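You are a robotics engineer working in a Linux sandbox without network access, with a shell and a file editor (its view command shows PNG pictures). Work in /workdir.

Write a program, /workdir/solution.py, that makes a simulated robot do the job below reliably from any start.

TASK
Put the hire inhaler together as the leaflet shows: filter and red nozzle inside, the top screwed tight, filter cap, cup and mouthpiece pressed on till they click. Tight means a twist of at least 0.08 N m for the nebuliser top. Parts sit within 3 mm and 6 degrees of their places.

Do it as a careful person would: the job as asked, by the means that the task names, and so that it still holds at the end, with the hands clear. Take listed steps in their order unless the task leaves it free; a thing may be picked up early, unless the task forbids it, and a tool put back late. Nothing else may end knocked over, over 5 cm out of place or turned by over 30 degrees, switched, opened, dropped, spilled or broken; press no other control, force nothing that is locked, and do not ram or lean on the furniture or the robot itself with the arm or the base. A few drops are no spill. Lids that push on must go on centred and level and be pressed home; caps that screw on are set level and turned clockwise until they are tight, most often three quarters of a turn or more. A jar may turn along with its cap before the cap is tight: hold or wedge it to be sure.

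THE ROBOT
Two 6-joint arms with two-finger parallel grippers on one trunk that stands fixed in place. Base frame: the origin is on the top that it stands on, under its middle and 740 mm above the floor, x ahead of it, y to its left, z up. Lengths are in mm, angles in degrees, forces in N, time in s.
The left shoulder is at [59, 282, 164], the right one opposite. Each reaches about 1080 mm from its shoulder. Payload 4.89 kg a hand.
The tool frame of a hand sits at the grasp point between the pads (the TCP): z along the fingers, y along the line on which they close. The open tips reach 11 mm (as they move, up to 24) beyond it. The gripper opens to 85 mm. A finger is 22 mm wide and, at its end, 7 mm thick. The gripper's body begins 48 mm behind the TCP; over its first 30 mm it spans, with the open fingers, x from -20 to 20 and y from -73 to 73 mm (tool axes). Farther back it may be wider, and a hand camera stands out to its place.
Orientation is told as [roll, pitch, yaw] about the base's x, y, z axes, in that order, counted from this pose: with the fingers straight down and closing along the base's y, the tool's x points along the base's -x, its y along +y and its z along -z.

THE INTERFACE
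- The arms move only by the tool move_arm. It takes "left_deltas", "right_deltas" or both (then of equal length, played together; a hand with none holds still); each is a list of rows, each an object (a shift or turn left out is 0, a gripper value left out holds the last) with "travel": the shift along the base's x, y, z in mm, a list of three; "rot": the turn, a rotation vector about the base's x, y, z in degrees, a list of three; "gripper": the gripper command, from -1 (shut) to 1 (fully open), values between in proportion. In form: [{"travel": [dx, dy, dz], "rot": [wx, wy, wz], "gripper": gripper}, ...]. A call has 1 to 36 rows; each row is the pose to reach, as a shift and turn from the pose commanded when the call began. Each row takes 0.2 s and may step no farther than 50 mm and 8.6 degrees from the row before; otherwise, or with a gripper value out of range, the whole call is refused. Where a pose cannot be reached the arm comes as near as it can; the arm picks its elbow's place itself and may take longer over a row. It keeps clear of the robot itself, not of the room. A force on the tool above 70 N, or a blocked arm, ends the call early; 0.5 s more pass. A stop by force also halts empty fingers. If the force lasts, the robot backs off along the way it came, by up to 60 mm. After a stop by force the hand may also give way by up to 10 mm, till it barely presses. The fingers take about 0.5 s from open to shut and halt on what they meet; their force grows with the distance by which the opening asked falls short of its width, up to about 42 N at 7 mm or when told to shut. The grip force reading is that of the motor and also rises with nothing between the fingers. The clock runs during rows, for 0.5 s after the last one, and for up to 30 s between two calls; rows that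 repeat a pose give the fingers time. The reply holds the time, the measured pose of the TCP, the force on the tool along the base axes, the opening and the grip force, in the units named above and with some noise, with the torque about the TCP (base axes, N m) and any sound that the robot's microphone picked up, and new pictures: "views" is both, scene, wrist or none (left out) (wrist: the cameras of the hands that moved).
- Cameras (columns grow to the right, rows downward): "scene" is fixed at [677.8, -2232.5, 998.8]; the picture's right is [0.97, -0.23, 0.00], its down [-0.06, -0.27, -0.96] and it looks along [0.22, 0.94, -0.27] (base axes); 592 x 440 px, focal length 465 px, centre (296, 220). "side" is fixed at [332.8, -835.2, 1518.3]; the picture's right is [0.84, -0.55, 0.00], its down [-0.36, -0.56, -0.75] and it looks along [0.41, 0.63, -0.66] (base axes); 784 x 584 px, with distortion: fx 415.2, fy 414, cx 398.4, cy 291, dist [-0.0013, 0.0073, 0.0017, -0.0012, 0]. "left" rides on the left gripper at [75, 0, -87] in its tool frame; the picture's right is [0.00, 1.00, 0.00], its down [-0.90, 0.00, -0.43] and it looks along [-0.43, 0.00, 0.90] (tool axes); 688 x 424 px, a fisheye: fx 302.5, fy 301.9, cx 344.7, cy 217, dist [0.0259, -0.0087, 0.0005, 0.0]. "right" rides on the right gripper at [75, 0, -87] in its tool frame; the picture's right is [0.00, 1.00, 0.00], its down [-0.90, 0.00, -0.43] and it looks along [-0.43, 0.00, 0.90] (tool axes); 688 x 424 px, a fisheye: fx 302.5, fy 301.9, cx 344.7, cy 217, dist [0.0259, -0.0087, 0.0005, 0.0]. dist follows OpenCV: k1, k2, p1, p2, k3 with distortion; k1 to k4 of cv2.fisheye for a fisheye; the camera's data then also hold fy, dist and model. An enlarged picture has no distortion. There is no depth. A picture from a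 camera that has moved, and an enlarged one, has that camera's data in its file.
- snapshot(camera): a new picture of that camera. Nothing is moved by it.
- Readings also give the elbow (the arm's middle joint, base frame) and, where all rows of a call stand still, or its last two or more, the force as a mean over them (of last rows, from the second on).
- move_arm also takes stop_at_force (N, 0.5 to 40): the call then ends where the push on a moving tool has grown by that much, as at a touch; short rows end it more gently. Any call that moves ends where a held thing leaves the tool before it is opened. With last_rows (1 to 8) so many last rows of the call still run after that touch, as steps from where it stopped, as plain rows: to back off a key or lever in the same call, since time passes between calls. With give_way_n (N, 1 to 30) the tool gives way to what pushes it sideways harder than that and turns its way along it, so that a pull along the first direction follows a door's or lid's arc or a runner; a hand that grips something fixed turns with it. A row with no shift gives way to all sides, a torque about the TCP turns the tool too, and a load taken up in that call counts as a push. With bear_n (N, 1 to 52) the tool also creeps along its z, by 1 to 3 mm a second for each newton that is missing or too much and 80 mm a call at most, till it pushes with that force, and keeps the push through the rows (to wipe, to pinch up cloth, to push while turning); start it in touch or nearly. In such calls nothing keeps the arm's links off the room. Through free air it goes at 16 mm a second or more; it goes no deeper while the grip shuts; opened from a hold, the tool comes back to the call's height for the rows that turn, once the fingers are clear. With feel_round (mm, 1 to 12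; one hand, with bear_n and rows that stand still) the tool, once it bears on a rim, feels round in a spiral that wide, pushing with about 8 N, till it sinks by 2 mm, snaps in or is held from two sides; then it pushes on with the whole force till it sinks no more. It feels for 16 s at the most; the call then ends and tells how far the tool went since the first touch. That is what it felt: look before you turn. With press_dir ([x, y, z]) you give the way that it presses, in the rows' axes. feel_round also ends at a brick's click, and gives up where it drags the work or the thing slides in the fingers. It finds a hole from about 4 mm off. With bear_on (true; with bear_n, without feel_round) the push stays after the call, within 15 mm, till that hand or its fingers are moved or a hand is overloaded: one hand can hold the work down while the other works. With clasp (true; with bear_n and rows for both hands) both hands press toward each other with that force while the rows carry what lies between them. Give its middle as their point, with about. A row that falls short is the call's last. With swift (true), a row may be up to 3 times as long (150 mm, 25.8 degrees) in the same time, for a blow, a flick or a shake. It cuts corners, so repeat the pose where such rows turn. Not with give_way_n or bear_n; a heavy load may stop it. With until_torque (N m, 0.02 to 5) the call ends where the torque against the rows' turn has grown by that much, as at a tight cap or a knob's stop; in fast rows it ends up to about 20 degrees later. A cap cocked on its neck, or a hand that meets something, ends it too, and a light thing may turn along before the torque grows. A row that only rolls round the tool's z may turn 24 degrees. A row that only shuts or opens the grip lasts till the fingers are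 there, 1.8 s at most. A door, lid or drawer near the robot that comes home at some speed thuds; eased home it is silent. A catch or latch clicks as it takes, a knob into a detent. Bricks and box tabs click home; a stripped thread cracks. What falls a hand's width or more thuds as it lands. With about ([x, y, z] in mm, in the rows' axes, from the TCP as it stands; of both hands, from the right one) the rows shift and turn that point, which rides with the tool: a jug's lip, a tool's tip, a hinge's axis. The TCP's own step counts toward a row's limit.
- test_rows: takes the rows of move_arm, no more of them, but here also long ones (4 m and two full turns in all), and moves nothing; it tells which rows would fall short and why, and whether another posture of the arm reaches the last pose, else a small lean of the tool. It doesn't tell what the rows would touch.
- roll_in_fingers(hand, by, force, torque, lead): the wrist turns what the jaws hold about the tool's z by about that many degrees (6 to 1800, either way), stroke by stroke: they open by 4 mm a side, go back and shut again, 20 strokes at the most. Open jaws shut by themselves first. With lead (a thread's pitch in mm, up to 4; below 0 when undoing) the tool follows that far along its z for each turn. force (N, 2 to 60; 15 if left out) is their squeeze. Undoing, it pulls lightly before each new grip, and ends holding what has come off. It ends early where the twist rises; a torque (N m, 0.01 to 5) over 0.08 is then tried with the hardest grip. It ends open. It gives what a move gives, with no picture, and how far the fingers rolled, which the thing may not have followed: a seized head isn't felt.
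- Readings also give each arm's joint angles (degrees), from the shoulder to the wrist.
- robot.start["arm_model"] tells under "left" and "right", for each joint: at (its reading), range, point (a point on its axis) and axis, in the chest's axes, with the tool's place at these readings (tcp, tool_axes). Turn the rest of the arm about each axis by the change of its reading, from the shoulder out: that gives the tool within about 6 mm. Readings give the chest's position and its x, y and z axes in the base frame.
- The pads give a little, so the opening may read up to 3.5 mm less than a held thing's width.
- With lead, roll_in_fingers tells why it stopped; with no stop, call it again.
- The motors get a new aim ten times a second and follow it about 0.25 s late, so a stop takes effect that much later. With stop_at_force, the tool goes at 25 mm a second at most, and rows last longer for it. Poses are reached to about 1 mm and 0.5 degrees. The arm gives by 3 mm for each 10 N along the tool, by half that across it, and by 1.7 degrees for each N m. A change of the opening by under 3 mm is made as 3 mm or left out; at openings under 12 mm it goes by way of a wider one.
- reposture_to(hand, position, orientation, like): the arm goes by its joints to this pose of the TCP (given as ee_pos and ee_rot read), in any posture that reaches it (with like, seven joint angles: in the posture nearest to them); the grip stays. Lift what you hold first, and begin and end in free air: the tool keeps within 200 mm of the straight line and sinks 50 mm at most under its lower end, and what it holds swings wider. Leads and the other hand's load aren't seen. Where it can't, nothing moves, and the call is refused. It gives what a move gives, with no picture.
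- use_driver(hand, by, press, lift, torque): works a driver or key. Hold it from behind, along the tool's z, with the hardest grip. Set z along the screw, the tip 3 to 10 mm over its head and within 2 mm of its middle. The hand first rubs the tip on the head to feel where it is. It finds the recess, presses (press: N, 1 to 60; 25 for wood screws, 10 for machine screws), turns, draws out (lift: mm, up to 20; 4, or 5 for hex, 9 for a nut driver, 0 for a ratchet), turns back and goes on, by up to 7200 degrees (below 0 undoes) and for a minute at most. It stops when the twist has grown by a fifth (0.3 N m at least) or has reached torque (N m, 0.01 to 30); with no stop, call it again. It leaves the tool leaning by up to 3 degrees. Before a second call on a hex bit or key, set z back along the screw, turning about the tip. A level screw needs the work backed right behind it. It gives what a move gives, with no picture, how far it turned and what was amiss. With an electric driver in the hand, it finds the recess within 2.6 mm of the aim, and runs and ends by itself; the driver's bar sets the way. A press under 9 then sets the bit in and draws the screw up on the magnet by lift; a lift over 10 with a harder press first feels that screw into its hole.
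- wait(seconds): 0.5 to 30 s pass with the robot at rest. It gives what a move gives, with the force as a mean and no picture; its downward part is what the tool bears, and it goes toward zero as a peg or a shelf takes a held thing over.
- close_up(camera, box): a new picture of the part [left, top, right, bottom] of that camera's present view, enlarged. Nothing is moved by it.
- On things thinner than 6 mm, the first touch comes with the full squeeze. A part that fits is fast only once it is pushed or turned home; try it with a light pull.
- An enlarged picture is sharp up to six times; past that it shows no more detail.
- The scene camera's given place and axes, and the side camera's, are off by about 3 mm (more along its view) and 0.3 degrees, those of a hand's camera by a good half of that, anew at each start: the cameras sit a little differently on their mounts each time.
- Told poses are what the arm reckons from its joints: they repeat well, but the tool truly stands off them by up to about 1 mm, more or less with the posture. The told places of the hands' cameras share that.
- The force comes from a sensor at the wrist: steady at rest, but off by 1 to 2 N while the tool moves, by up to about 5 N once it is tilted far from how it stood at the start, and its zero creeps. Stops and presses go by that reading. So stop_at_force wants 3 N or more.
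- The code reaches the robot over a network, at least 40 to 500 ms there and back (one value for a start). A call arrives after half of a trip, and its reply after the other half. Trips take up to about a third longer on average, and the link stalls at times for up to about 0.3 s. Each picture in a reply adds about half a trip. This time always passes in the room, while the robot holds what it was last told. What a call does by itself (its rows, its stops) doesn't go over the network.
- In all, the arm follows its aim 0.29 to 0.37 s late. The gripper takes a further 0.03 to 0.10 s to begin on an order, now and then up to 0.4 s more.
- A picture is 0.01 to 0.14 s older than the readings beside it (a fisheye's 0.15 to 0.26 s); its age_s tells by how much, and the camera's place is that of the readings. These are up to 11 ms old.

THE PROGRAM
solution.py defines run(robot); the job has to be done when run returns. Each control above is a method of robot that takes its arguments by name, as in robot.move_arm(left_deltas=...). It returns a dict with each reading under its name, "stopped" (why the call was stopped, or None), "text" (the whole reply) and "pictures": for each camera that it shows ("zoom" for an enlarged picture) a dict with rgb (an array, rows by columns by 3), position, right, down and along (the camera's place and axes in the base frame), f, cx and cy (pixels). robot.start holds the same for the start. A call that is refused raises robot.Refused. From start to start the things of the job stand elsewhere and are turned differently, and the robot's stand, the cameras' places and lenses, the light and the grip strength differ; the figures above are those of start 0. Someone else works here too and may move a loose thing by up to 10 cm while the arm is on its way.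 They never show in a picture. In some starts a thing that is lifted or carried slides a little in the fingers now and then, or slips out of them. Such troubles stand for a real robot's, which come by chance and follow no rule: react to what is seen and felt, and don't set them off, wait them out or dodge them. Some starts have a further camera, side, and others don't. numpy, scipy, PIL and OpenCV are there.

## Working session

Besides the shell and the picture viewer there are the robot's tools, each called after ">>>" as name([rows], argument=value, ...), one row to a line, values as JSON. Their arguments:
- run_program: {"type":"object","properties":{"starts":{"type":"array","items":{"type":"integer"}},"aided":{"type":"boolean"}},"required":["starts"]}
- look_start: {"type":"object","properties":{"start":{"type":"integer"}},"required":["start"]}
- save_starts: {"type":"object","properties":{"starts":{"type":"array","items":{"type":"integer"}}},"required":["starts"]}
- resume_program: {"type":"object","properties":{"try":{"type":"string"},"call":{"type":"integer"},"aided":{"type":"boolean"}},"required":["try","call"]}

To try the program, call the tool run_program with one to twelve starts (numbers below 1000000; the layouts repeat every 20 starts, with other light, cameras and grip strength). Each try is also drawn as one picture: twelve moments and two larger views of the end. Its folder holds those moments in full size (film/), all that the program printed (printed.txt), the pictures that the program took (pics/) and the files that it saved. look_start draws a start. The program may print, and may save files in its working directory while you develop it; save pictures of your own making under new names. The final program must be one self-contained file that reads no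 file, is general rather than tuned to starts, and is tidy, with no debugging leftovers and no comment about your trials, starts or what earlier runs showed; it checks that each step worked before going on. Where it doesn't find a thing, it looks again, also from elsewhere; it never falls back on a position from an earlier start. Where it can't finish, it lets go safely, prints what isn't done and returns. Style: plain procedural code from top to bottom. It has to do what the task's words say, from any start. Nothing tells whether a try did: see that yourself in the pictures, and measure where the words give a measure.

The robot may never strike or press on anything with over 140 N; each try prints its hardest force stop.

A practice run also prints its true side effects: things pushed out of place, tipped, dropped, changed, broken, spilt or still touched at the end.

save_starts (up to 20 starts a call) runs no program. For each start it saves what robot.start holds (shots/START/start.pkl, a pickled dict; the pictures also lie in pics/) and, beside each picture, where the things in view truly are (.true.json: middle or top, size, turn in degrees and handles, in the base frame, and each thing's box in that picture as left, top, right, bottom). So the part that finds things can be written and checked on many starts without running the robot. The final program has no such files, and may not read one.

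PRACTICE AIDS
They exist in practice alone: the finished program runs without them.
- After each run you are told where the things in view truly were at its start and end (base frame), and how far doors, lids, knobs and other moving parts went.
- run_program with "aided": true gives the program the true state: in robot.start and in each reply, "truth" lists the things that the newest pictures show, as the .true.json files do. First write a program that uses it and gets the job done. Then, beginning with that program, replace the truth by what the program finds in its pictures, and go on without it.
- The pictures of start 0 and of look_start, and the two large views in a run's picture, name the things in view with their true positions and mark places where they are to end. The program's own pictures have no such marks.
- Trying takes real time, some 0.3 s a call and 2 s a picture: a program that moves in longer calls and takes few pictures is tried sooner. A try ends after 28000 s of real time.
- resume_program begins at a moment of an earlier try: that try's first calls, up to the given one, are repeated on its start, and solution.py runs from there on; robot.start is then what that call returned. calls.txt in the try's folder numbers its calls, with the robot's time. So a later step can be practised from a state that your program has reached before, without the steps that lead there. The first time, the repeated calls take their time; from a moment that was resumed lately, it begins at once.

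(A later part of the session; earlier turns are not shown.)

```bash
cd /workdir; ls; echo; cat src/a_arm.py; echo ------; cat lib0.py; echo ------; cat fit0.py
```

```text
chk_arm.py
fit0.py
geo.py
geo2.py
last.sh
lib0.py
mont.py
pics
runs
shots
showlog.py
solution.py
src
start0
summ.py

"""Assemble the hire inhaler as its leaflet shows.

One arm picks and fits the parts in the leaflet's order: filter, filter cap, cup, nozzle, top,
mouthpiece. The cup turns freely on its nipple, so that arm holds it from the side while the
other arm tightens the top. All places come from the hand cameras. Lengths are in mm.
"""
import cv2
import numpy as np
from scipy.spatial.transform import Rotation

HANDS = ("left", "right")
UP = np.array([0.0, 0.0, 1.0])
TOOL_DOWN = np.diag([-1.0, 1.0, -1.0])

# The right arm; the left one is its mirror image.
SHOULDER = np.array([60.0, -420.0, 164.0])
UPPER_ARM, FOREARM, WRIST_SIDE, WRIST_AHEAD, WRIST_TO_TCP = 424.6, 392.0, 134.0, 100.0, 242.0
JOINT_RANGE = np.array([[-165, 165], [-90, 107], [10, 161], [-60, 268], [12, 168], [-170, 170]])


# ---------------------------------------------------------------- geometry of the robot

def turn(axis, degrees):
    return Rotation.from_rotvec(np.asarray(axis, float) * degrees, degrees=True).as_matrix()


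def wrap(degrees, period=360):
    return (degrees + period / 2) % period - period / 2


def heading(vector):
    return float(np.degrees(np.arctan2(vector[1], vector[0])))


def at_height(point, z):
    return np.array([point[0], point[1], z], float)


def tool_axes(yaw, lean=0.0):
    """Tool pointing down, then leaned so that the fingers point toward the heading yaw."""
    return turn(UP, yaw) @ turn([0, 1, 0], -lean) @ TOOL_DOWN


def mirror(hand):
    return np.diag([1.0, -1.0 if hand == "left" else 1.0, 1.0])


def arm_frames(hand, joints):
    """TCP, tool axes, and the arm's links as (start, end, radius)."""
    pan, lift, elbow, wrist1, wrist2, wrist3 = np.radians(joints)
    ahead, side = np.array([np.cos(pan), np.sin(pan), 0]), np.array([-np.sin(pan), np.cos(pan), 0])
    knee = SHOULDER + UPPER_ARM * (ahead * np.sin(lift) + UP * np.cos(lift))
    end = knee + FOREARM * (ahead * np.sin(lift + elbow) + UP * np.cos(lift + elbow))
    slope = lift + elbow - wrist1
    out, across = ahead * np.cos(slope) - UP * np.sin(slope), -UP * np.cos(slope) - ahead * np.sin(slope)
    z = side * np.cos(wrist2) + across * np.sin(wrist2)
    x = -out * np.cos(wrist3) - (across * np.cos(wrist2) - side * np.sin(wrist2)) * np.sin(wrist3)
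    bend = end + WRIST_SIDE * side
    centre = bend + WRIST_AHEAD * out
    links = [(SHOULDER - 130 * UP, SHOULDER + 20 * UP, 70), (SHOULDER, SHOULDER + 158 * side, 66),
             (SHOULDER + 138 * side, knee + 138 * side, 56), (knee + 150 * side, knee, 66),
             (knee + 7 * side, end + 7 * side, 48), (end - 15 * side, bend, 46),
             (bend - 25 * out, centre, 46), (centre - 25 * z, centre + 95 * z, 44)]
    m = mirror(hand)
    axes = m @ np.column_stack([x, np.cross(z, x), z]) @ m
    return m @ (centre + WRIST_TO_TCP * z), axes, [(m @ a, m @ b, r) for a, b, r in links]


def joints_for(hand, position, axes):
    """Elbow-up joint angles for a pose, or None if it is out of the joints' range."""
    m = mirror(hand)
    x, z = m @ axes[:, 0], m @ axes[:, 2]
    centre = m @ position - WRIST_TO_TCP * z - SHOULDER
    distance = np.hypot(centre[0], centre[1])
    if distance < WRIST_SIDE + 20:
        return None
    pan = np.arctan2(centre[1], centre[0]) - np.arcsin(WRIST_SIDE / distance)
    ahead, side = np.array([np.cos(pan), np.sin(pan), 0]), np.array([-np.sin(pan), np.cos(pan), 0])
    wrist2 = np.arccos(np.clip(z @ side, -0.999, 0.999))
    slope = np.arctan2(-z @ ahead, -z[2])
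    out, across = ahead * np.cos(slope) - UP * np.sin(slope), -UP * np.cos(slope) - ahead * np.sin(slope)
    end = centre - WRIST_AHEAD * out
    forward, up = end @ ahead, end[2]
    cosine = (forward ** 2 + up ** 2 - UPPER_ARM ** 2 - FOREARM ** 2) / (2 * UPPER_ARM * FOREARM)
    if abs(cosine) > 1:
        return None
    elbow = np.arccos(cosine)
    lift = np.arctan2(forward, up) - np.arctan2(FOREARM * np.sin(elbow), UPPER_ARM + FOREARM * cosine)
    wrist3 = np.arctan2(-x @ (across * np.cos(wrist2) - side * np.sin(wrist2)), -x @ out)
    joints = np.degrees([pan, lift, elbow, lift + elbow - slope, wrist2, wrist3])
    return joints if np.all((joints >= JOINT_RANGE[:, 0]) & (joints <= JOINT_RANGE[:, 1])) else None


def tip_reach(width):
    """How far the fingertips stand beyond the TCP; they swing forward as they close."""
    return np.sqrt(57.15 ** 2 - (width / 2 - 5) ** 2) - 33.0


def hand_balls(width):
    """Gripper and camera as rows of (x, y, z, radius) in the tool's axes."""
    half, tip = width / 2, tip_reach(width)
    balls = [(0, 0, -82, 38), (0, 0, -110, 42), (0, 0, -135, 42), (-52, 0, -100, 27), (-52, 0, -118, 27),
             (50, 0, -108, 11), (66, 0, -106, 11), (82, 0, -102, 25)]
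    for s in (-1, 1):
        for x in (-6.5, 0, 6.5):
            balls += [(x, s * (half + 4), tip - d, 5) for d in (5, 12, 20, 28, 36)]
        for x in (-7, 7):
            balls += [(x, s * (half + 10), tip - d, 6) for d in (15, 25, 35)]
            balls += [(x, s * (half + 11), tip - 46, 11), (x, s * (half + 26), tip - 51, 10)]
            balls += [(x, s * (half + 26 + t * (36 - half * 0.85)), tip - 51 - t * (tip + 35), 13)
                      for t in (0.25, 0.5, 0.75, 1)]
            balls += [(x, s * (half / 2 + 12), tip / 2 - 58, 14), (x, s * 38, -88, 15)]
    return np.array(balls, float)


def link_balls(links):
    return np.vstack([np.column_stack([np.linspace(a, b, n), np.full(n, r)]) for a, b, r in links
                      for n in [int(np.linalg.norm(b - a) / r * 1.5) + 2]])


def placed(balls, position, axes):
    return np.column_stack([balls[:, :3] @ axes.T + position, balls[:, 3]])


POLE = link_balls([(np.array(a, float), np.array(b, float), r) for a, b, r in
                   [((0, 0, 10), (0, 0, 45), 50), ((0, 0, 90), (-130, 0, 850), 27),
                    ((-55, 0, 105), (55, 0, 105), 27)]])
------
import numpy as np, cv2, pickle
from scipy.spatial.transform import Rotation as Rot
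R0=np.diag([-1.,1.,-1.])
def rot_of(rpy): return Rot.from_euler('xyz',rpy,degrees=True).as_matrix()@R0
def rpy_of(R): return Rot.from_matrix(R@R0.T).as_euler('xyz',degrees=True)
def down(yaw,pitch=0): return Rot.from_euler('z',yaw,degrees=True).as_matrix()@Rot.from_euler('y',pitch,degrees=True).as_matrix()@R0
S={}
LOG=[]
def note(r):
    for k,v in r.items():
        if k.startswith(('left','right','time','arm_model','chest')): S[k]=v
    return r
def pose(h): return np.array(S[h+'_ee_pos'],float),rot_of(S[h+'_ee_rot'])
def fk(h,q):
    m=S['arm_model'][h]; R=np.eye(3); t=np.array(S['chest position'],float)
    for a,p,ax,qq in zip(m['at'],m['point'],m['axis'],q):
        Rj=Rot.from_rotvec(np.array(ax)*np.radians(qq-a)).as_matrix()
        t=t+R@(p-Rj@p); R=R@Rj
    return t+R@m['tcp'],R@np.array(m['tool_axes']).T
def path(robot,h,poses,step=45,grip=None,**kw):
    p0,Ra=pose(h); pts=[]; pp,Rp=p0,Ra
    for p,R in poses:
        d=np.array(p)-pp; w=Rot.from_matrix(R@Rp.T).as_rotvec(degrees=True)
        n=int(max(1,np.ceil(np.linalg.norm(d)/step),np.ceil(np.linalg.norm(w)/8)))
        pts+=[(pp+d*(i+1)/n,Rot.from_rotvec(w*(i+1)/n,degrees=True).as_matrix()@Rp) for i in range(n)]
        pp,Rp=np.array(p,float),R
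    pts.append(pts[-1])
    while pts:
        part,pts=pts[:20],pts[20:]
        rows=[{'travel':list(map(float,p-p0)),'rot':list(map(float,Rot.from_matrix(R@Ra.T).as_rotvec(degrees=True)))} for p,R in part]
        if grip is not None:
            for x in rows: x['gripper']=grip
        r=note(robot.move_arm(**{h+'_deltas':rows},**kw)); p0,Ra=part[-1]
    print('go',h,np.round(pp,1),r[h+'_ee_pos'],r[h+'_ee_rot'],r['stopped'],r[h+'_joint angles'])
    return r
def go(robot,h,p,R,**kw): return path(robot,h,[(p,R)],**kw)
def park(robot,h,up=50):
    q0=np.array(S[h+'_joint angles']); q=q0.copy()
    q[3]=90-up-q[1]; q[4]=q[1]+q[3]
    return path(robot,h,[fk(h,q0+(q-q0)*t) for t in np.linspace(0,1,10)[1:]])
def proj(pic,P):
    P=np.atleast_2d(P)-pic['position']
    c=np.stack([P@pic['right'],P@pic['down'],P@pic['along']],1)
    if pic.get('model')=='fisheye':
        r=np.hypot(c[:,0],c[:,1]); th=np.arctan2(r,c[:,2]); k=pic['dist']
        td=th*(1+k[0]*th**2+k[1]*th**4+k[2]*th**6+k[3]*th**8)
        s=td/np.maximum(r,1e-9)
        return np.stack([pic['cx']+pic['f']*s*c[:,0],pic['cy']+pic['fy']*s*c[:,1]],1)
    return np.stack([pic['cx']+pic['f']*c[:,0]/c[:,2],pic['cy']+pic.get('fy',pic['f'])*c[:,1]/c[:,2]],1)
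def camnow(robot,h):
    c=dict(robot.start['pictures'][h]); p0=np.array(robot.start[h+'_ee_pos']); Ra=rot_of(robot.start[h+'_ee_rot'])
    p,R=pose(h); D=R@Ra.T
    c['position']=p+D@(c['position']-p0)
    for k in ('right','down','along'): c[k]=D@c[k]
    return c
def zoom(robot,h,P,rad,tag):
    c=camnow(robot,h); q=proj(c,P)[0]; s=302*rad/np.linalg.norm(P-c['position'])
    box=[int(max(0,q[0]-s)),int(max(0,q[1]-s)),int(min(688,q[0]+s)),int(min(424,q[1]+s))]
    try: r=robot.close_up(camera=h,box=box)
    except robot.Refused as e:
        print('refused',tag,box,e); return
    z=r['pictures']['zoom']; z.update(tag=tag,tcp=pose(h),box=box,hand=h,P=P,width=S[h+'_width']); LOG.append(z)
    return z
------
import numpy as np, cv2, pickle
from scipy.optimize import least_squares
from scipy.spatial.transform import Rotation as Rot
from lib0 import proj
A=np.linspace(0,2*np.pi,48,endpoint=False)
def ring(r,z): return np.stack([r*np.cos(A),r*np.sin(A),z+0*A],1)
def lathe(p): return [np.vstack([ring(*a),ring(*b)]) for a,b in zip(p,p[1:])]
def oval(y,z,w,h,lean=0): return np.stack([w*np.cos(A),y+h*np.sin(A)*np.sin(lean),z+h*np.sin(A)*np.cos(lean)],1)
def inside(hull,q,m):
    e=np.roll(hull,-1,0)-hull; n=np.stack([e[:,1],-e[:,0]],1); n/=np.linalg.norm(n,axis=1)[:,None]+1e-9
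    return ((q@n.T-(hull*n).sum(1))<m).all(1)
def outline(pic,pieces,rims,step=6):
    """index pairs and weights into the stacked points"""
    allp=np.vstack(pieces+rims); uv=proj(pic,allp); off=np.cumsum([0]+[len(p) for p in pieces+rims])
    loops=[cv2.convexHull(uv[off[k]:off[k+1]].astype(np.float32),returnPoints=False)[:,0]+off[k] for k in range(len(pieces))]
    loops+=[np.arange(off[k],off[k+1]) for k in range(len(pieces),len(off)-1)]
    out=[]
    for k,l in enumerate(loops):
        a,b=l,np.roll(l,-1); L=np.linalg.norm(uv[b]-uv[a],axis=1); c=np.concatenate([[0],np.cumsum(L)])
        s=np.arange(0,c[-1],step); i=np.searchsorted(c,s,'right')-1; t=(s-c[i])/L[i]
        q=uv[a[i]]*(1-t[:,None])+uv[b[i]]*t[:,None]; e=(uv[b[i]]-uv[a[i]])/L[i][:,None]
        keep=np.ones(len(s),bool)
        if k<len(pieces):
            for j in range(len(pieces)):
                if j!=k: keep&=~inside(uv[loops[j]],q,0.01 if j>k else -0.01)
        out.append(np.column_stack([a[i],b[i],t,e[:,1],-e[:,0]])[keep])
    o=np.vstack(out); return o[:,0].astype(int),o[:,1].astype(int),o[:,2:3],o[:,3:]
def match(img,q,n,rng):
    s=np.arange(-rng-1,rng+1.01,0.5); X=(q[:,None]+s[None,:,None]*n[:,None]-0.5).astype(np.float32)
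    v=cv2.remap(img,X[...,0],X[...,1],cv2.INTER_LINEAR,borderMode=cv2.BORDER_REPLICATE)
    g=np.linalg.norm(v[:,2:]-v[:,:-2],axis=2); s=s[1:-1]
    k=np.argmax((g*np.exp(-0.5*(s/rng)**2))[:,1:-1],1)+1; r=np.arange(len(q))
    a,b,c=g[r,k-1],g[r,k],g[r,k+1]; d=np.clip(0.5*(a-c)/np.minimum(a-2*b+c,-1e-6),-1,1)
    return s[k]+0.5*d,b
```

```bash
cd /workdir; cat solution.py; echo -----; cat summ.py; python3 summ.py | head -150; cat showlog.py mont.py last.sh; ls runs runs/010_start0
```

```text
import numpy as np, cv2, pickle
from scipy.spatial.transform import Rotation as Rot
R0=np.diag([-1.,1.,-1.])
def rot_of(rpy): return Rot.from_euler('xyz',rpy,degrees=True).as_matrix()@R0
def rpy_of(R): return Rot.from_matrix(R@R0.T).as_euler('xyz',degrees=True)
def down(yaw,pitch=0): return Rot.from_euler('z',yaw,degrees=True).as_matrix()@Rot.from_euler('y',pitch,degrees=True).as_matrix()@R0
S={}
LOG=[]
def note(r):
    for k,v in r.items():
        if k.startswith(('left','right','time','arm_model','chest')): S[k]=v
    return r
def pose(h): return np.array(S[h+'_ee_pos'],float),rot_of(S[h+'_ee_rot'])
def fk(h,q):
    m=S['arm_model'][h]; R=np.eye(3); t=np.array(S['chest position'],float)
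    for a,p,ax,qq in zip(m['at'],m['point'],m['axis'],q):
        Rj=Rot.from_rotvec(np.array(ax)*np.radians(qq-a)).as_matrix()
        t=t+R@(p-Rj@p); R=R@Rj
    return t+R@m['tcp'],R@np.array(m['tool_axes']).T
def path(robot,h,poses,step=45,grip=None,**kw):
    p0,Ra=pose(h); pts=[]; pp,Rp=p0,Ra
    for p,R in poses:
        d=np.array(p)-pp; w=Rot.from_matrix(R@Rp.T).as_rotvec(degrees=True)
        n=int(max(1,np.ceil(np.linalg.norm(d)/step),np.ceil(np.linalg.norm(w)/8)))
        pts+=[(pp+d*(i+1)/n,Rot.from_rotvec(w*(i+1)/n,degrees=True).as_matrix()@Rp) for i in range(n)]
        pp,Rp=np.array(p,float),R
    pts.append(pts[-1])
    while pts:
        part,pts=pts[:20],pts[20:]
        rows=[{'travel':list(map(float,p-p0)),'rot':list(map(float,Rot.from_matrix(R@Ra.T).as_rotvec(degrees=True)))} for p,R in part]
        if grip is not None:
            for x in rows: x['gripper']=grip
        r=note(robot.move_arm(**{h+'_deltas':rows},**kw)); p0,Ra=part[-1]
    print('go',h,np.round(pp,1),r[h+'_ee_pos'],r[h+'_ee_rot'],r['stopped'],r[h+'_joint angles'])
    return r
def go(robot,h,p,R,**kw): return path(robot,h,[(p,R)],**kw)
def park(robot,h,up=50):
    q0=np.array(S[h+'_joint angles']); q=q0.copy()
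    q[3]=90-up-q[1]; q[4]=q[1]+q[3]
    return path(robot,h,[fk(h,q0+(q-q0)*t) for t in np.linspace(0,1,10)[1:]])
def proj(pic,P):
    P=np.atleast_2d(P)-pic['position']
    c=np.stack([P@pic['right'],P@pic['down'],P@pic['along']],1)
    if pic.get('model')=='fisheye':
        r=np.hypot(c[:,0],c[:,1]); th=np.arctan2(r,c[:,2]); k=pic['dist']
        td=th*(1+k[0]*th**2+k[1]*th**4+k[2]*th**6+k[3]*th**8)
        s=td/np.maximum(r,1e-9)
        return np.stack([pic['cx']+pic['f']*s*c[:,0],pic['cy']+pic['fy']*s*c[:,1]],1)
    return np.stack([pic['cx']+pic['f']*c[:,0]/c[:,2],pic['cy']+pic.get('fy',pic['f'])*c[:,1]/c[:,2]],1)
def camnow(robot,h):
    c=dict(robot.start['pictures'][h]); p0=np.array(robot.start[h+'_ee_pos']); Ra=rot_of(robot.start[h+'_ee_rot'])
    p,R=pose(h); D=R@Ra.T
    c['position']=p+D@(c['position']-p0)
    for k in ('right','down','along'): c[k]=D@c[k]
    return c
def zoom(robot,h,P,rad,tag):
    c=camnow(robot,h); q=proj(c,P)[0]; s=302*rad/np.linalg.norm(P-c['position'])
    box=[int(max(0,q[0]-s)),int(max(0,q[1]-s)),int(min(688,q[0]+s)),int(min(424,q[1]+s))]
    try: r=robot.close_up(camera=h,box=box)
    except robot.Refused as e:
        print('refused',tag,box,e); return
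    z=r['pictures']['zoom']; z.update(tag=tag,tcp=pose(h),box=box,hand=h,P=P,width=S[h+'_width']); LOG.append(z)
    return z
def g_of(w): return float(np.clip(w/42.5-1,-1,1))
def extra(r): return [l for l in r['text'].split('\n') if not l.startswith(('left','right','chest','time','head'))]
def show(t,r,h='right'): print(t,r[h+'_ee_pos'],r[h+'_ee_rot'],'F',r[h+'_wrist_force'],'M',r[h+'_moment'],'w',r[h+'_width'],r[h+'_finger_force'],r['stopped'],extra(r))
def grip(robot,h,w):
    r=note(robot.move_arm(**{h+'_deltas':[{'gripper':g_of(w)}]*3})); show(f'grip {w}',r,h); return r
def fine(robot,h,p,R):
    for i in range(3):
        go(robot,h,p,R)
        if np.linalg.norm((pose(h)[0]-p)[:2])<0.25: break
def step(robot,h,dz,**kw):
    r=note(robot.move_arm(**{h+'_deltas':[{'travel':[0,0,dz]}]*3},**kw)); show(f'step {dz}',r); return r

def tr(robot):
    r=robot.snapshot(camera='right'); print([(t['name'],t['centre'],t['yaw'],t['tilt']) for t in r['truth'] if t['name'][:3] in('neb','med','inh','mou','fil','air')])

def press(robot,h,fmax):
    r=step(robot,h,0); f0=np.array(r[h+'_mean force'])
    r=note(robot.move_arm(right_deltas=[{'travel':[0,0,-d]} for d in np.linspace(0,25,12)[1:].tolist()],stop_at_force=4)); show('touch',r)
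    f=np.zeros(3)
    for i in range(14):
        r=note(robot.move_arm(right_deltas=[{'travel':[float(f[0]*.15),float(f[1]*.15),-2.5]}]*3)); show('press',r)
        f=np.array(r[h+'_mean force'])-f0
        if f[2]>fmax: break
    note(robot.move_arm(right_deltas=[{'travel':[0,0,20]},{'travel':[0,0,45]}]))

def run(robot):
    note(robot.start); h='right'; Z=np.array([0,0,1.])
    robot.start['pictures']['left']=robot.snapshot(camera='left')['pictures']['left']
    T=np.array([331.6,96.9,0])
    R=down(140,-70); z=R[:,2]; H=T+96*Z-10*z
    path(robot,h,[(T+230*Z,pose(h)[1]),(T+230*Z,down(50)),(T+230*Z,down(140)),(H-100*z+80*Z,R),(H-70*z,R)],grip=g_of(65))
    zoom(robot,h,T+110*Z,60,'pre')
    r=go(robot,h,H,R,stop_at_force=8); show('in',r)
    r=grip(robot,h,28)
    zoom(robot,h,T+110*Z,60,'held')
    l='left'
    path(robot,l,[(T+420*Z,down(-15)),(T+230*Z,down(-15))],grip=g_of(58))
    zoom(robot,l,T+140*Z,60,'left over')
    r=go(robot,l,T+144.5*Z,down(-15),stop_at_force=8); show('L',r,l)
    zoom(robot,h,T+120*Z,60,'both')
    r=grip(robot,l,0); show('L',r,l)
    tr(robot)
    for i in range(25):
        r=note(robot.move_arm(left_deltas=[{'rot':[0,0,-2]}]*3)); show('turn',r,l); print('      R',r['right_wrist_force'],r['right_moment'])
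        if i%4==3: tr(robot)
        if abs(r['left_moment'][2])>0.7: break
    tr(robot)
    zoom(robot,h,T+120*Z,60,'both')
    z=robot.close_up(camera='side',box=[200,390,330,500])['pictures']['zoom']; LOG.append(z)
    z=robot.close_up(camera='scene',box=[70,220,180,305])['pictures']['zoom']; LOG.append(z)
    grip(robot,l,60); tr(robot)
    go(robot,l,T+330*Z,pose(l)[1])
    pickle.dump(LOG,open('log.pkl','wb'))
-----
import json,pickle,glob
for i in range(20):
    s=pickle.load(open(f'shots/{i}/start.pkl','rb'))
    th={}
    for f in glob.glob(f'shots/{i}/pics/*.true.json'):
        for t in json.load(open(f))['things']: th[t['name']]=t
    print(i,s['left_ee_pos'],s['left_ee_rot'],s['right_ee_pos'],s['right_ee_rot'],list(s['pictures']),s['chest position'])
    for n,t in th.items(): print('    ',n,t['centre'],t['size'],t['yaw'],t['tilt'])
0 [380.6, 282.6, 331.5] [0.0, 0.1, -0.1] [653.1, -281.8, 272.5] [0.0, -0.1, 0.0] ['scene', 'right', 'left', 'side'] [-0.0, 0.0, 164.0]
     inhaler compressor [313.0, 61.0, 43.0] [170.0, 130.0, 86.0] 63.0 0
     air filter [263.0, -152.0, 10.0] [14.0, 14.0, 20.0] 19.0 0
     nozzle insert [113.0, -125.0, 23.0] [24.0, 23.0, 46.0] 41.0 0
     filter cap [201.0, -12.0, 12.0] [28.0, 28.0, 24.0] 38.0 0
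     medicine cup [465.0, 30.0, 25.0] [37.0, 37.0, 50.0] 15.0 0
     nebuliser top [382.0, 222.0, 21.0] [44.0, 44.0, 42.0] 64.0 0
     mouthpiece [480.0, 320.0, 19.0] [28.0, 71.0, 37.0] 76.0 0
     leaflet [271.0, 305.0, 133.0] [420.0, 193.0, 265.0] 47.0 0
1 [408.0, 243.1, 324.1] [0.0, 0.0, 0.1] [553.7, -91.6, 323.7] [0.0, 0.0, 0.0] ['scene', 'right', 'left', 'side'] [-0.2, 0.0, 164.1]
     inhaler compressor [336.0, 68.0, 43.0] [170.0, 130.0, 86.0] 52.0 0
     air filter [272.0, -85.0, 10.0] [14.0, 14.0, 20.0] 30.0 0
     nozzle insert [208.0, -82.0, 23.0] [24.0, 23.0, 46.0] 30.0 0
     filter cap [247.0, -35.0, 12.0] [28.0, 28.0, 24.0] 47.0 0
     medicine cup [564.0, 90.0, 25.0] [37.0, 37.0, 50.0] 54.0 0
     nebuliser top [483.0, 169.0, 21.0] [44.0, 44.0, 42.0] 27.0 0
     mouthpiece [517.0, 266.0, 19.0] [28.0, 71.0, 37.0] 91.0 0
     leaflet [169.0, 243.0, 133.0] [420.0, 193.0, 265.0] 52.0 0
2 [351.2, 166.0, 299.0] [0.0, 0.0, 0.0] [653.4, -281.8, 299.5] [0.0, 0.0, 0.0] ['scene', 'right', 'left', 'side'] [0.0, 0.0, 163.9]
     inhaler compressor [312.0, 50.0, 43.0] [170.0, 130.0, 86.0] 65.0 0
     air filter [327.0, -158.0, 10.0] [14.0, 14.0, 20.0] 55.0 0
     nozzle insert [346.0, -114.0, 23.0] [24.0, 23.0, 46.0] 53.0 0
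     filter cap [148.0, -47.0, 12.0] [28.0, 28.0, 24.0] 32.0 0
     medicine cup [507.0, 20.0, 25.0] [37.0, 37.0, 50.0] 43.0 0
     nebuliser top [389.0, 271.0, 21.0] [44.0, 44.0, 42.0] 80.0 0
     mouthpiece [474.0, 170.0, 19.0] [28.0, 71.0, 37.0] 101.0 0
     leaflet [157.0, 247.0, 133.0] [420.0, 193.0, 265.0] 50.0 0
3 [409.7, 240.2, 332.2] [0.0, -0.1, 0.0] [586.2, -174.1, 314.3] [0.0, 0.0, 0.0] ['scene', 'right', 'left', 'side'] [0.0, -0.1, 164.0]
     inhaler compressor [357.0, 76.0, 43.0] [170.0, 130.0, 86.0] 59.0 0
     air filter [378.0, -55.0, 10.0] [14.0, 14.0, 20.0] 41.0 0
     nozzle insert [235.0, -169.0, 23.0] [24.0, 23.0, 46.0] 84.0 0
     filter cap [209.0, 3.0, 12.0] [28.0, 28.0, 24.0] 56.0 0
     medicine cup [513.0, 48.0, 25.0] [37.0, 37.0, 50.0] 59.0 0
     nebuliser top [441.0, 208.0, 21.0] [44.0, 44.0, 42.0] 35.0 0
     mouthpiece [584.0, 245.0, 19.0] [28.0, 71.0, 37.0] 103.0 0
     leaflet [170.0, 252.0, 133.0] [420.0, 193.0, 265.0] 57.0 0
4 [314.0, 228.4, 330.4] [0.1, 0.1, 0.0] [653.6, -281.4, 272.6] [0.0, -0.1, 0.0] ['scene', 'right', 'left', 'side'] [-0.0, 0.1, 163.8]
     inhaler compressor [299.0, 73.0, 43.0] [170.0, 130.0, 86.0] 33.0 0
     air filter [356.0, -94.0, 10.0] [14.0, 14.0, 20.0] 50.0 0
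     nozzle insert [158.0, -43.0, 23.0] [24.0, 23.0, 46.0] 28.0 0
     filter cap [209.0, -83.0, 12.0] [28.0, 28.0, 24.0] 62.0 0
     medicine cup [525.0, 39.0, 25.0] [37.0, 37.0, 50.0] 39.0 0
     nebuliser top [421.0, 237.0, 21.0] [44.0, 44.0, 42.0] 81.0 0
     mouthpiece [544.0, 131.0, 19.0] [28.0, 71.0, 37.0] 63.0 0
     leaflet [248.0, 324.0, 133.0] [420.0, 193.0, 265.0] 54.0 0
5 [511.8, 230.2, 350.8] [0.0, 0.0, 0.0] [451.3, -148.7, 302.6] [0.0, 0.0, -0.1] ['scene', 'right', 'left', 'side'] [0.0, -0.0, 164.0]
     inhaler compressor [289.0, -9.0, 43.0] [170.0, 130.0, 86.0] 146.0 0
     air filter [480.0, -46.0, 10.0] [14.0, 14.0, 20.0] 164.0 0
     nozzle insert [396.0, -180.0, 23.0] [24.0, 23.0, 46.0] 166.0 0
     filter cap [306.0, -183.0, 12.0] [28.0, 28.0, 24.0] 141.0 0
     medicine cup [241.0, 153.0, 25.0] [37.0, 37.0, 50.0] 146.0 0
     nebuliser top [125.0, 49.0, 21.0] [44.0, 44.0, 42.0] 111.0 0
     mouthpiece [92.0, 205.0, 19.0] [28.0, 71.0, 37.0] 147.0 0
     leaflet [163.0, -243.0, 133.0] [420.0, 193.0, 265.0] 135.0 0
6 [413.2, 233.6, 275.4] [0.0, -0.2, 0.0] [555.1, -81.9, 365.5] [0.0, 0.0, 0.0] ['scene', 'right', 'left', 'side'] [-0.2, -0.1, 163.9]
     inhaler compressor [328.0, 72.0, 43.0] [170.0, 130.0, 86.0] 61.0 0
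     air filter [217.0, -86.0, 10.0] [14.0, 14.0, 20.0] 15.0 0
     nozzle insert [240.0, -43.0, 23.0] [24.0, 23.0, 46.0] 21.0 0
     filter cap [162.0, -62.0, 12.0] [28.0, 28.0, 24.0] 81.0 0
     medicine cup [504.0, 173.0, 25.0] [37.0, 37.0, 50.0] 40.0 0
     nebuliser top [362.0, 246.0, 21.0] [44.0, 44.0, 42.0] 54.0 0
     mouthpiece [548.0, 96.0, 19.0] [28.0, 71.0, 37.0] 61.0 0
     leaflet [182.0, 257.0, 133.0] [420.0, 193.0, 265.0] 52.0 0
7 [509.6, 234.2, 287.8] [0.0, 0.0, 0.0] [545.9, -130.3, 289.7] [0.0, 0.0, 0.0] ['scene', 'right', 'left', 'side'] [-0.1, -0.3, 164.1]
     inhaler compressor [316.0, 47.0, 43.0] [170.0, 130.0, 86.0] 31.0 0
     air filter [177.0, -73.0, 10.0] [14.0, 14.0, 20.0] 73.0 0
     nozzle insert [209.0, -173.0, 23.0] [24.0, 23.0, 46.0] 27.0 0
     filter cap [150.0, -29.0, 12.0] [28.0, 28.0, 24.0] 16.0 0
     medicine cup [487.0, 41.0, 25.0] [37.0, 37.0, 50.0] 33.0 0
     nebuliser top [433.0, 235.0, 21.0] [44.0, 44.0, 42.0] 67.0 0
     mouthpiece [522.0, 201.0, 19.0] [28.0, 71.0, 37.0] 89.0 0
     leaflet [236.0, 271.0, 133.0] [420.0, 193.0, 265.0] 50.0 0
8 [394.8, 264.1, 363.4] [0.0, 0.0, 0.0] [653.4, -281.6, 272.5] [0.1, -0.1, -0.1] ['scene', 'right', 'left', 'side'] [-0.1, 0.1, 164.0]
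     inhaler compressor [328.0, 36.0, 43.0] [170.0, 130.0, 86.0] 52.0 0
     air filter [254.0, -99.0, 10.0] [14.0, 14.0, 20.0] 42.0 0
     nozzle insert [120.0, -89.0, 23.0] [24.0, 23.0, 46.0] 45.0 0
     filter cap [214.0, -53.0, 12.0] [28.0, 28.0, 24.0] 32.0 0
     medicine cup [507.0, 154.0, 25.0] [37.0, 37.0, 50.0] 47.0 0
     nebuliser top [390.0, 205.0, 21.0] [44.0, 44.0, 42.0] 13.0 0
     mouthpiece [466.0, 237.0, 19.0] [28.0, 71.0, 37.0] 40.0 0
     leaflet [206.0, 246.0, 133.0] [420.0, 193.0, 265.0] 43.0 0
9 [402.3, 252.9, 309.0] [-0.1, -0.1, 0.1] [542.0, -148.1, 340.4] [0.0, -0.1, 0.0] ['scene', 'right', 'left', 'side'] [0.1, 0.2, 164.1]
     inhaler compressor [337.0, 19.0, 43.0] [170.0, 130.0, 86.0] 44.0 0
     air filter [296.0, -145.0, 10.0] [14.0, 14.0, 20.0] 33.0 0
     nozzle insert [116.0, -46.0, 23.0] [24.0, 23.0, 46.0] 21.0 0
     filter cap [173.0, 22.0, 12.0] [28.0, 28.0, 24.0] 59.0 0
     medicine cup [503.0, 40.0, 25.0] [37.0, 37.0, 50.0] 55.0 0
     nebuliser top [444.0, 195.0, 21.0] [44.0, 44.0, 42.0] 78.0 0
     mouthpiece [504.0, 326.0, 19.0] [28.0, 71.0, 37.0] 104.0 0
     leaflet [194.0, 255.0, 133.0] [420.0, 193.0, 265.0] 52.0 0
10 [602.1, 411.5, 345.7] [0.0, -0.1, 0.1] [465.8, -92.9, 351.6] [-0.1, 0.0, 0.0] ['scene', 'right', 'left', 'side'] [0.1, 0.1, 163.8]
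     inhaler compressor [246.0, -15.0, 43.0] [170.0, 130.0, 86.0] 128.0 0
     air filter [442.0, -158.0, 10.0] [14.0, 14.0, 20.0] 174.0 0
     nozzle insert [505.0, -98.0, 23.0] [24.0, 23.0, 46.0] 124.0 0
     filter cap [373.0, -194.0, 12.0] [28.0, 28.0, 24.0] 163.0 0
     medicine cup [259.0, 135.0, 25.0] [37.0, 37.0, 50.0] 146.0 0
     nebuliser top [158.0, 103.0, 21.0] [44.0, 44.0, 42.0] 108.0 0
     mouthpiece [81.0, 194.0, 19.0] [28.0, 71.0, 37.0] 138.0 0
     leaflet [206.0, -226.0, 133.0] [420.0, 193.0, 265.0] 129.0 0
11 [537.9, 159.1, 366.5] [0.0, 0.0, -0.1] [628.6, -223.4, 276.3] [0.0, 0.0, 0.0] ['scene', 'right', 'left', 'side'] [-0.2, -0.0, 164.0]
     inhaler compressor [138.0, 35.0, 43.0] [170.0, 130.0, 86.0] -93.0 0
     air filter [-8.0, 119.0, 10.0] [14.0, 14.0, 20.0] -130.0 0
     nozzle insert [110.0, 181.0, 23.0] [24.0, 23.0, 46.0] -79.0 0
     filter cap [253.0, 87.0, 12.0] [28.0, 28.0, 24.0] -71.0 0
     medicine cup [9.0, -109.0, 25.0] [37.0, 37.0, 50.0] -80.0 0
     nebuliser top [222.0, -123.0, 21.0] [44.0, 44.0, 42.0] -81.0 0
     mouthpiece [124.0, -151.0, 19.0] [28.0, 71.0, 37.0] -63.0 0
     leaflet [851.0, 20.0, 133.0] [420.0, 193.0, 265.0] 90.0 0
     new diaphragm [980.0, -280.0, 15.0] [52.0, 52.0, 29.0] 90.0 0
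12 [512.6, 312.7, 377.7] [0.0, 0.0, 0.0] [653.2, -282.2, 272.2] [0.0, 0.0, 0.0] ['scene', 'right', 'left', 'side'] [-0.0, -0.0, 164.1]
     inhaler compressor [281.0, 58.0, 43.0] [170.0, 130.0, 86.0] 57.0 0
     air filter [328.0, -107.0, 10.0] [14.0, 14.0, 20.0] 79.0 0
     nozzle insert [143.0, -9.0, 23.0] [24.0, 23.0, 46.0] 10.0 0
     filter cap [170.0, -72.0, 12.0] [28.0, 28.0, 24.0] 25.0 0
     medicine cup [397.0, 149.0, 25.0] [37.0, 37.0, 50.0] 28.0 0
     nebuliser top [475.0, 53.0, 21.0] [44.0, 44.0, 42.0] 51.0 0
     mouthpiece [545.0, 89.0, 19.0] [28.0, 71.0, 37.0] 84.0 0
     leaflet [305.0, 339.0, 133.0] [420.0, 193.0, 265.0] 48.0 0
13 [409.4, 239.9, 361.0] [0.0, 0.0, 0.0] [653.3, -282.1, 271.0] [0.0, 0.1, -0.1] ['scene', 'right', 'left', 'side'] [0.1, -0.1, 164.1]
     inhaler compressor [369.0, 80.0, 43.0] [170.0, 130.0, 86.0] 46.0 0
     air filter [350.0, -71.0, 10.0] [14.0, 14.0, 20.0] 40.0 0
     nozzle insert [258.0, -146.0, 23.0] [24.0, 23.0, 46.0] 42.0 0
     filter cap [258.0, -13.0, 12.0] [28.0, 28.0, 24.0] 22.0 0
     medicine cup [566.0, 87.0, 25.0] [37.0, 37.0, 50.0] 69.0 0
     nebuliser top [495.0, 163.0, 21.0] [44.0, 44.0, 42.0] 44.0 0
     mouthpiece [611.0, 182.0, 19.0] [28.0, 71.0, 37.0] 63.0 0
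     leaflet [198.0, 249.0, 133.0] [420.0, 193.0, 265.0] 41.0 0
14 [606.2, 358.6, 325.2] [-0.1, 0.0, 0.0] [635.3, -211.3, 270.1] [0.0, 0.0, 0.0] ['scene', 'right', 'left', 'side'] [0.1, 0.1, 164.0]
     inhaler compressor [309.0, -28.0, 43.0] [170.0, 130.0, 86.0] 145.0 0
     air filter [471.0, -11.0, 10.0] [14.0, 14.0, 20.0] 102.0 0
     nozzle insert [403.0, -192.0, 23.0] [24.0, 23.0, 46.0] 151.0 0
     filter cap [363.0, -229.0, 12.0] [28.0, 28.0, 24.0] 132.0 0
     medicine cup [193.0, 148.0, 25.0] [37.0, 37.0, 50.0] 114.0 0
     nebuliser top [131.0, 47.0, 21.0] [44.0, 44.0, 42.0] 158.0 0
     mouthpiece [81.0, 169.0, 19.0] [28.0, 71.0, 37.0] 169.0 0
15 [647.3, 377.4, 322.5] [0.0, 0.0, 0.0] [351.9, -165.2, 334.2] [0.1, 0.1, 0.0] ['scene', 'right', 'left', 'side'] [-0.0, -0.2, 164.1]
     inhaler compressor [280.0, -25.0, 43.0] [170.0, 130.0, 86.0] 157.0 0
     air filter [465.0, -7.0, 10.0] [14.0, 14.0, 20.0] 104.0 0
     nozzle insert [415.0, -166.0, 23.0] [24.0, 23.0, 46.0] 160.0 0
     filter cap [379.0, -208.0, 12.0] [28.0, 28.0, 24.0] 109.0 0
     medicine cup [225.0, 133.0, 25.0] [37.0, 37.0, 50.0] 136.0 0
     nebuliser top [92.0, 70.0, 21.0] [44.0, 44.0, 42.0] 164.0 0
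     mouthpiece [69.0, 157.0, 19.0] [28.0, 71.0, 37.0] 167.0 0
     leaflet [161.0, -235.0, 133.0] [420.0, 193.0, 265.0] 140.0 0
16 [596.2, 389.5, 313.7] [0.0, 0.0, 0.0] [456.4, -131.3, 277.0] [0.0, -0.2, -0.1] ['scene', 'right', 'left', 'side'] [-0.1, -0.2, 164.1]
     inhaler compressor [268.0, -13.0, 43.0] [170.0, 130.0, 86.0] 113.0 0
     air filter [430.0, -123.0, 10.0] [14.0, 14.0, 20.0] 140.0 0
     nozzle insert [485.0, -30.0, 23.0] [24.0, 23.0, 46.0] 102.0 0
     filter cap [401.0, -188.0, 12.0] [28.0, 28.0, 24.0] 166.0 0
     medicine cup [196.0, 145.0, 25.0] [37.0, 37.0, 50.0] 116.0 0
import pickle,sys,cv2,numpy as np
def grid(ims,out,cols=5,size=400):
    rows=(len(ims)+cols-1)//cols
    M=np.zeros((rows*size,cols*size,3),np.uint8)
    for k,(im,t) in enumerate(ims):
        s=size/max(im.shape[:2]); im=cv2.resize(im,None,fx=s,fy=s,interpolation=cv2.INTER_AREA)[:size,:size]
        M[k//cols*size:k//cols*size+im.shape[0],k%cols*size:k%cols*size+im.shape[1]]=im[:,:,::-1]
        cv2.putText(M,t,(k%cols*size+3,k//cols*size+14),0,0.5,(0,255,255),1)
    cv2.imwrite(out,M)
if __name__=='__main__':
    L=pickle.load(open(sys.argv[1],'rb'))
    idx=eval(sys.argv[2]) if len(sys.argv)>2 else range(len(L))
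    grid([(L[i]['rgb'],f"{i} {L[i].get('tag')}") for i in idx],'/tmp/m.png',int(sys.argv[3]) if len(sys.argv)>3 else 6,int(sys.argv[4]) if len(sys.argv)>4 else 330)
import sys,cv2,numpy as np
def mont(files,out,cols=3,scale=1.0,label=True):
    ims=[cv2.imread(f) for f in files]
    ims=[cv2.resize(i,None,fx=scale,fy=scale,interpolation=cv2.INTER_AREA if scale<1 else cv2.INTER_CUBIC) for i in ims]
    h=max(i.shape[0] for i in ims);w=max(i.shape[1] for i in ims)
    rows=(len(ims)+cols-1)//cols
    M=np.zeros((rows*h,cols*w,3),np.uint8)
    for k,i in enumerate(ims):
        M[k//cols*h:k//cols*h+i.shape[0],k%cols*w:k%cols*w+i.shape[1]]=i
        if label: cv2.putText(M,files[k][-34:],(k%cols*w+3,k//cols*h+14),0,0.45,(0,255,255),1)
    cv2.imwrite(out,M)
if __name__=='__main__':
    mont(sys.argv[4:],sys.argv[1],int(sys.argv[2]),float(sys.argv[3]))
d=$(ls -d runs/* | tail -1); sed -e "s/'stops so far[^]]*\]//" -e "s/stopped in row[^[]*\[/STOP[/" -e "s/('air[^)]*), //" -e "s/('filter cap[^)]*), //" -e "s/('mouth[^)]*)//" $d/printed.txt | cut -c1-320 | head -${1:-110}
runs:
002_start0
003_start0
004_start11
005_start0
006_start0
007_start0
008_start0
009_start0
010_start0

runs/010_start0:
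calls.txt
film
film.png
log.pkl
pics
printed.txt
solution.py
```

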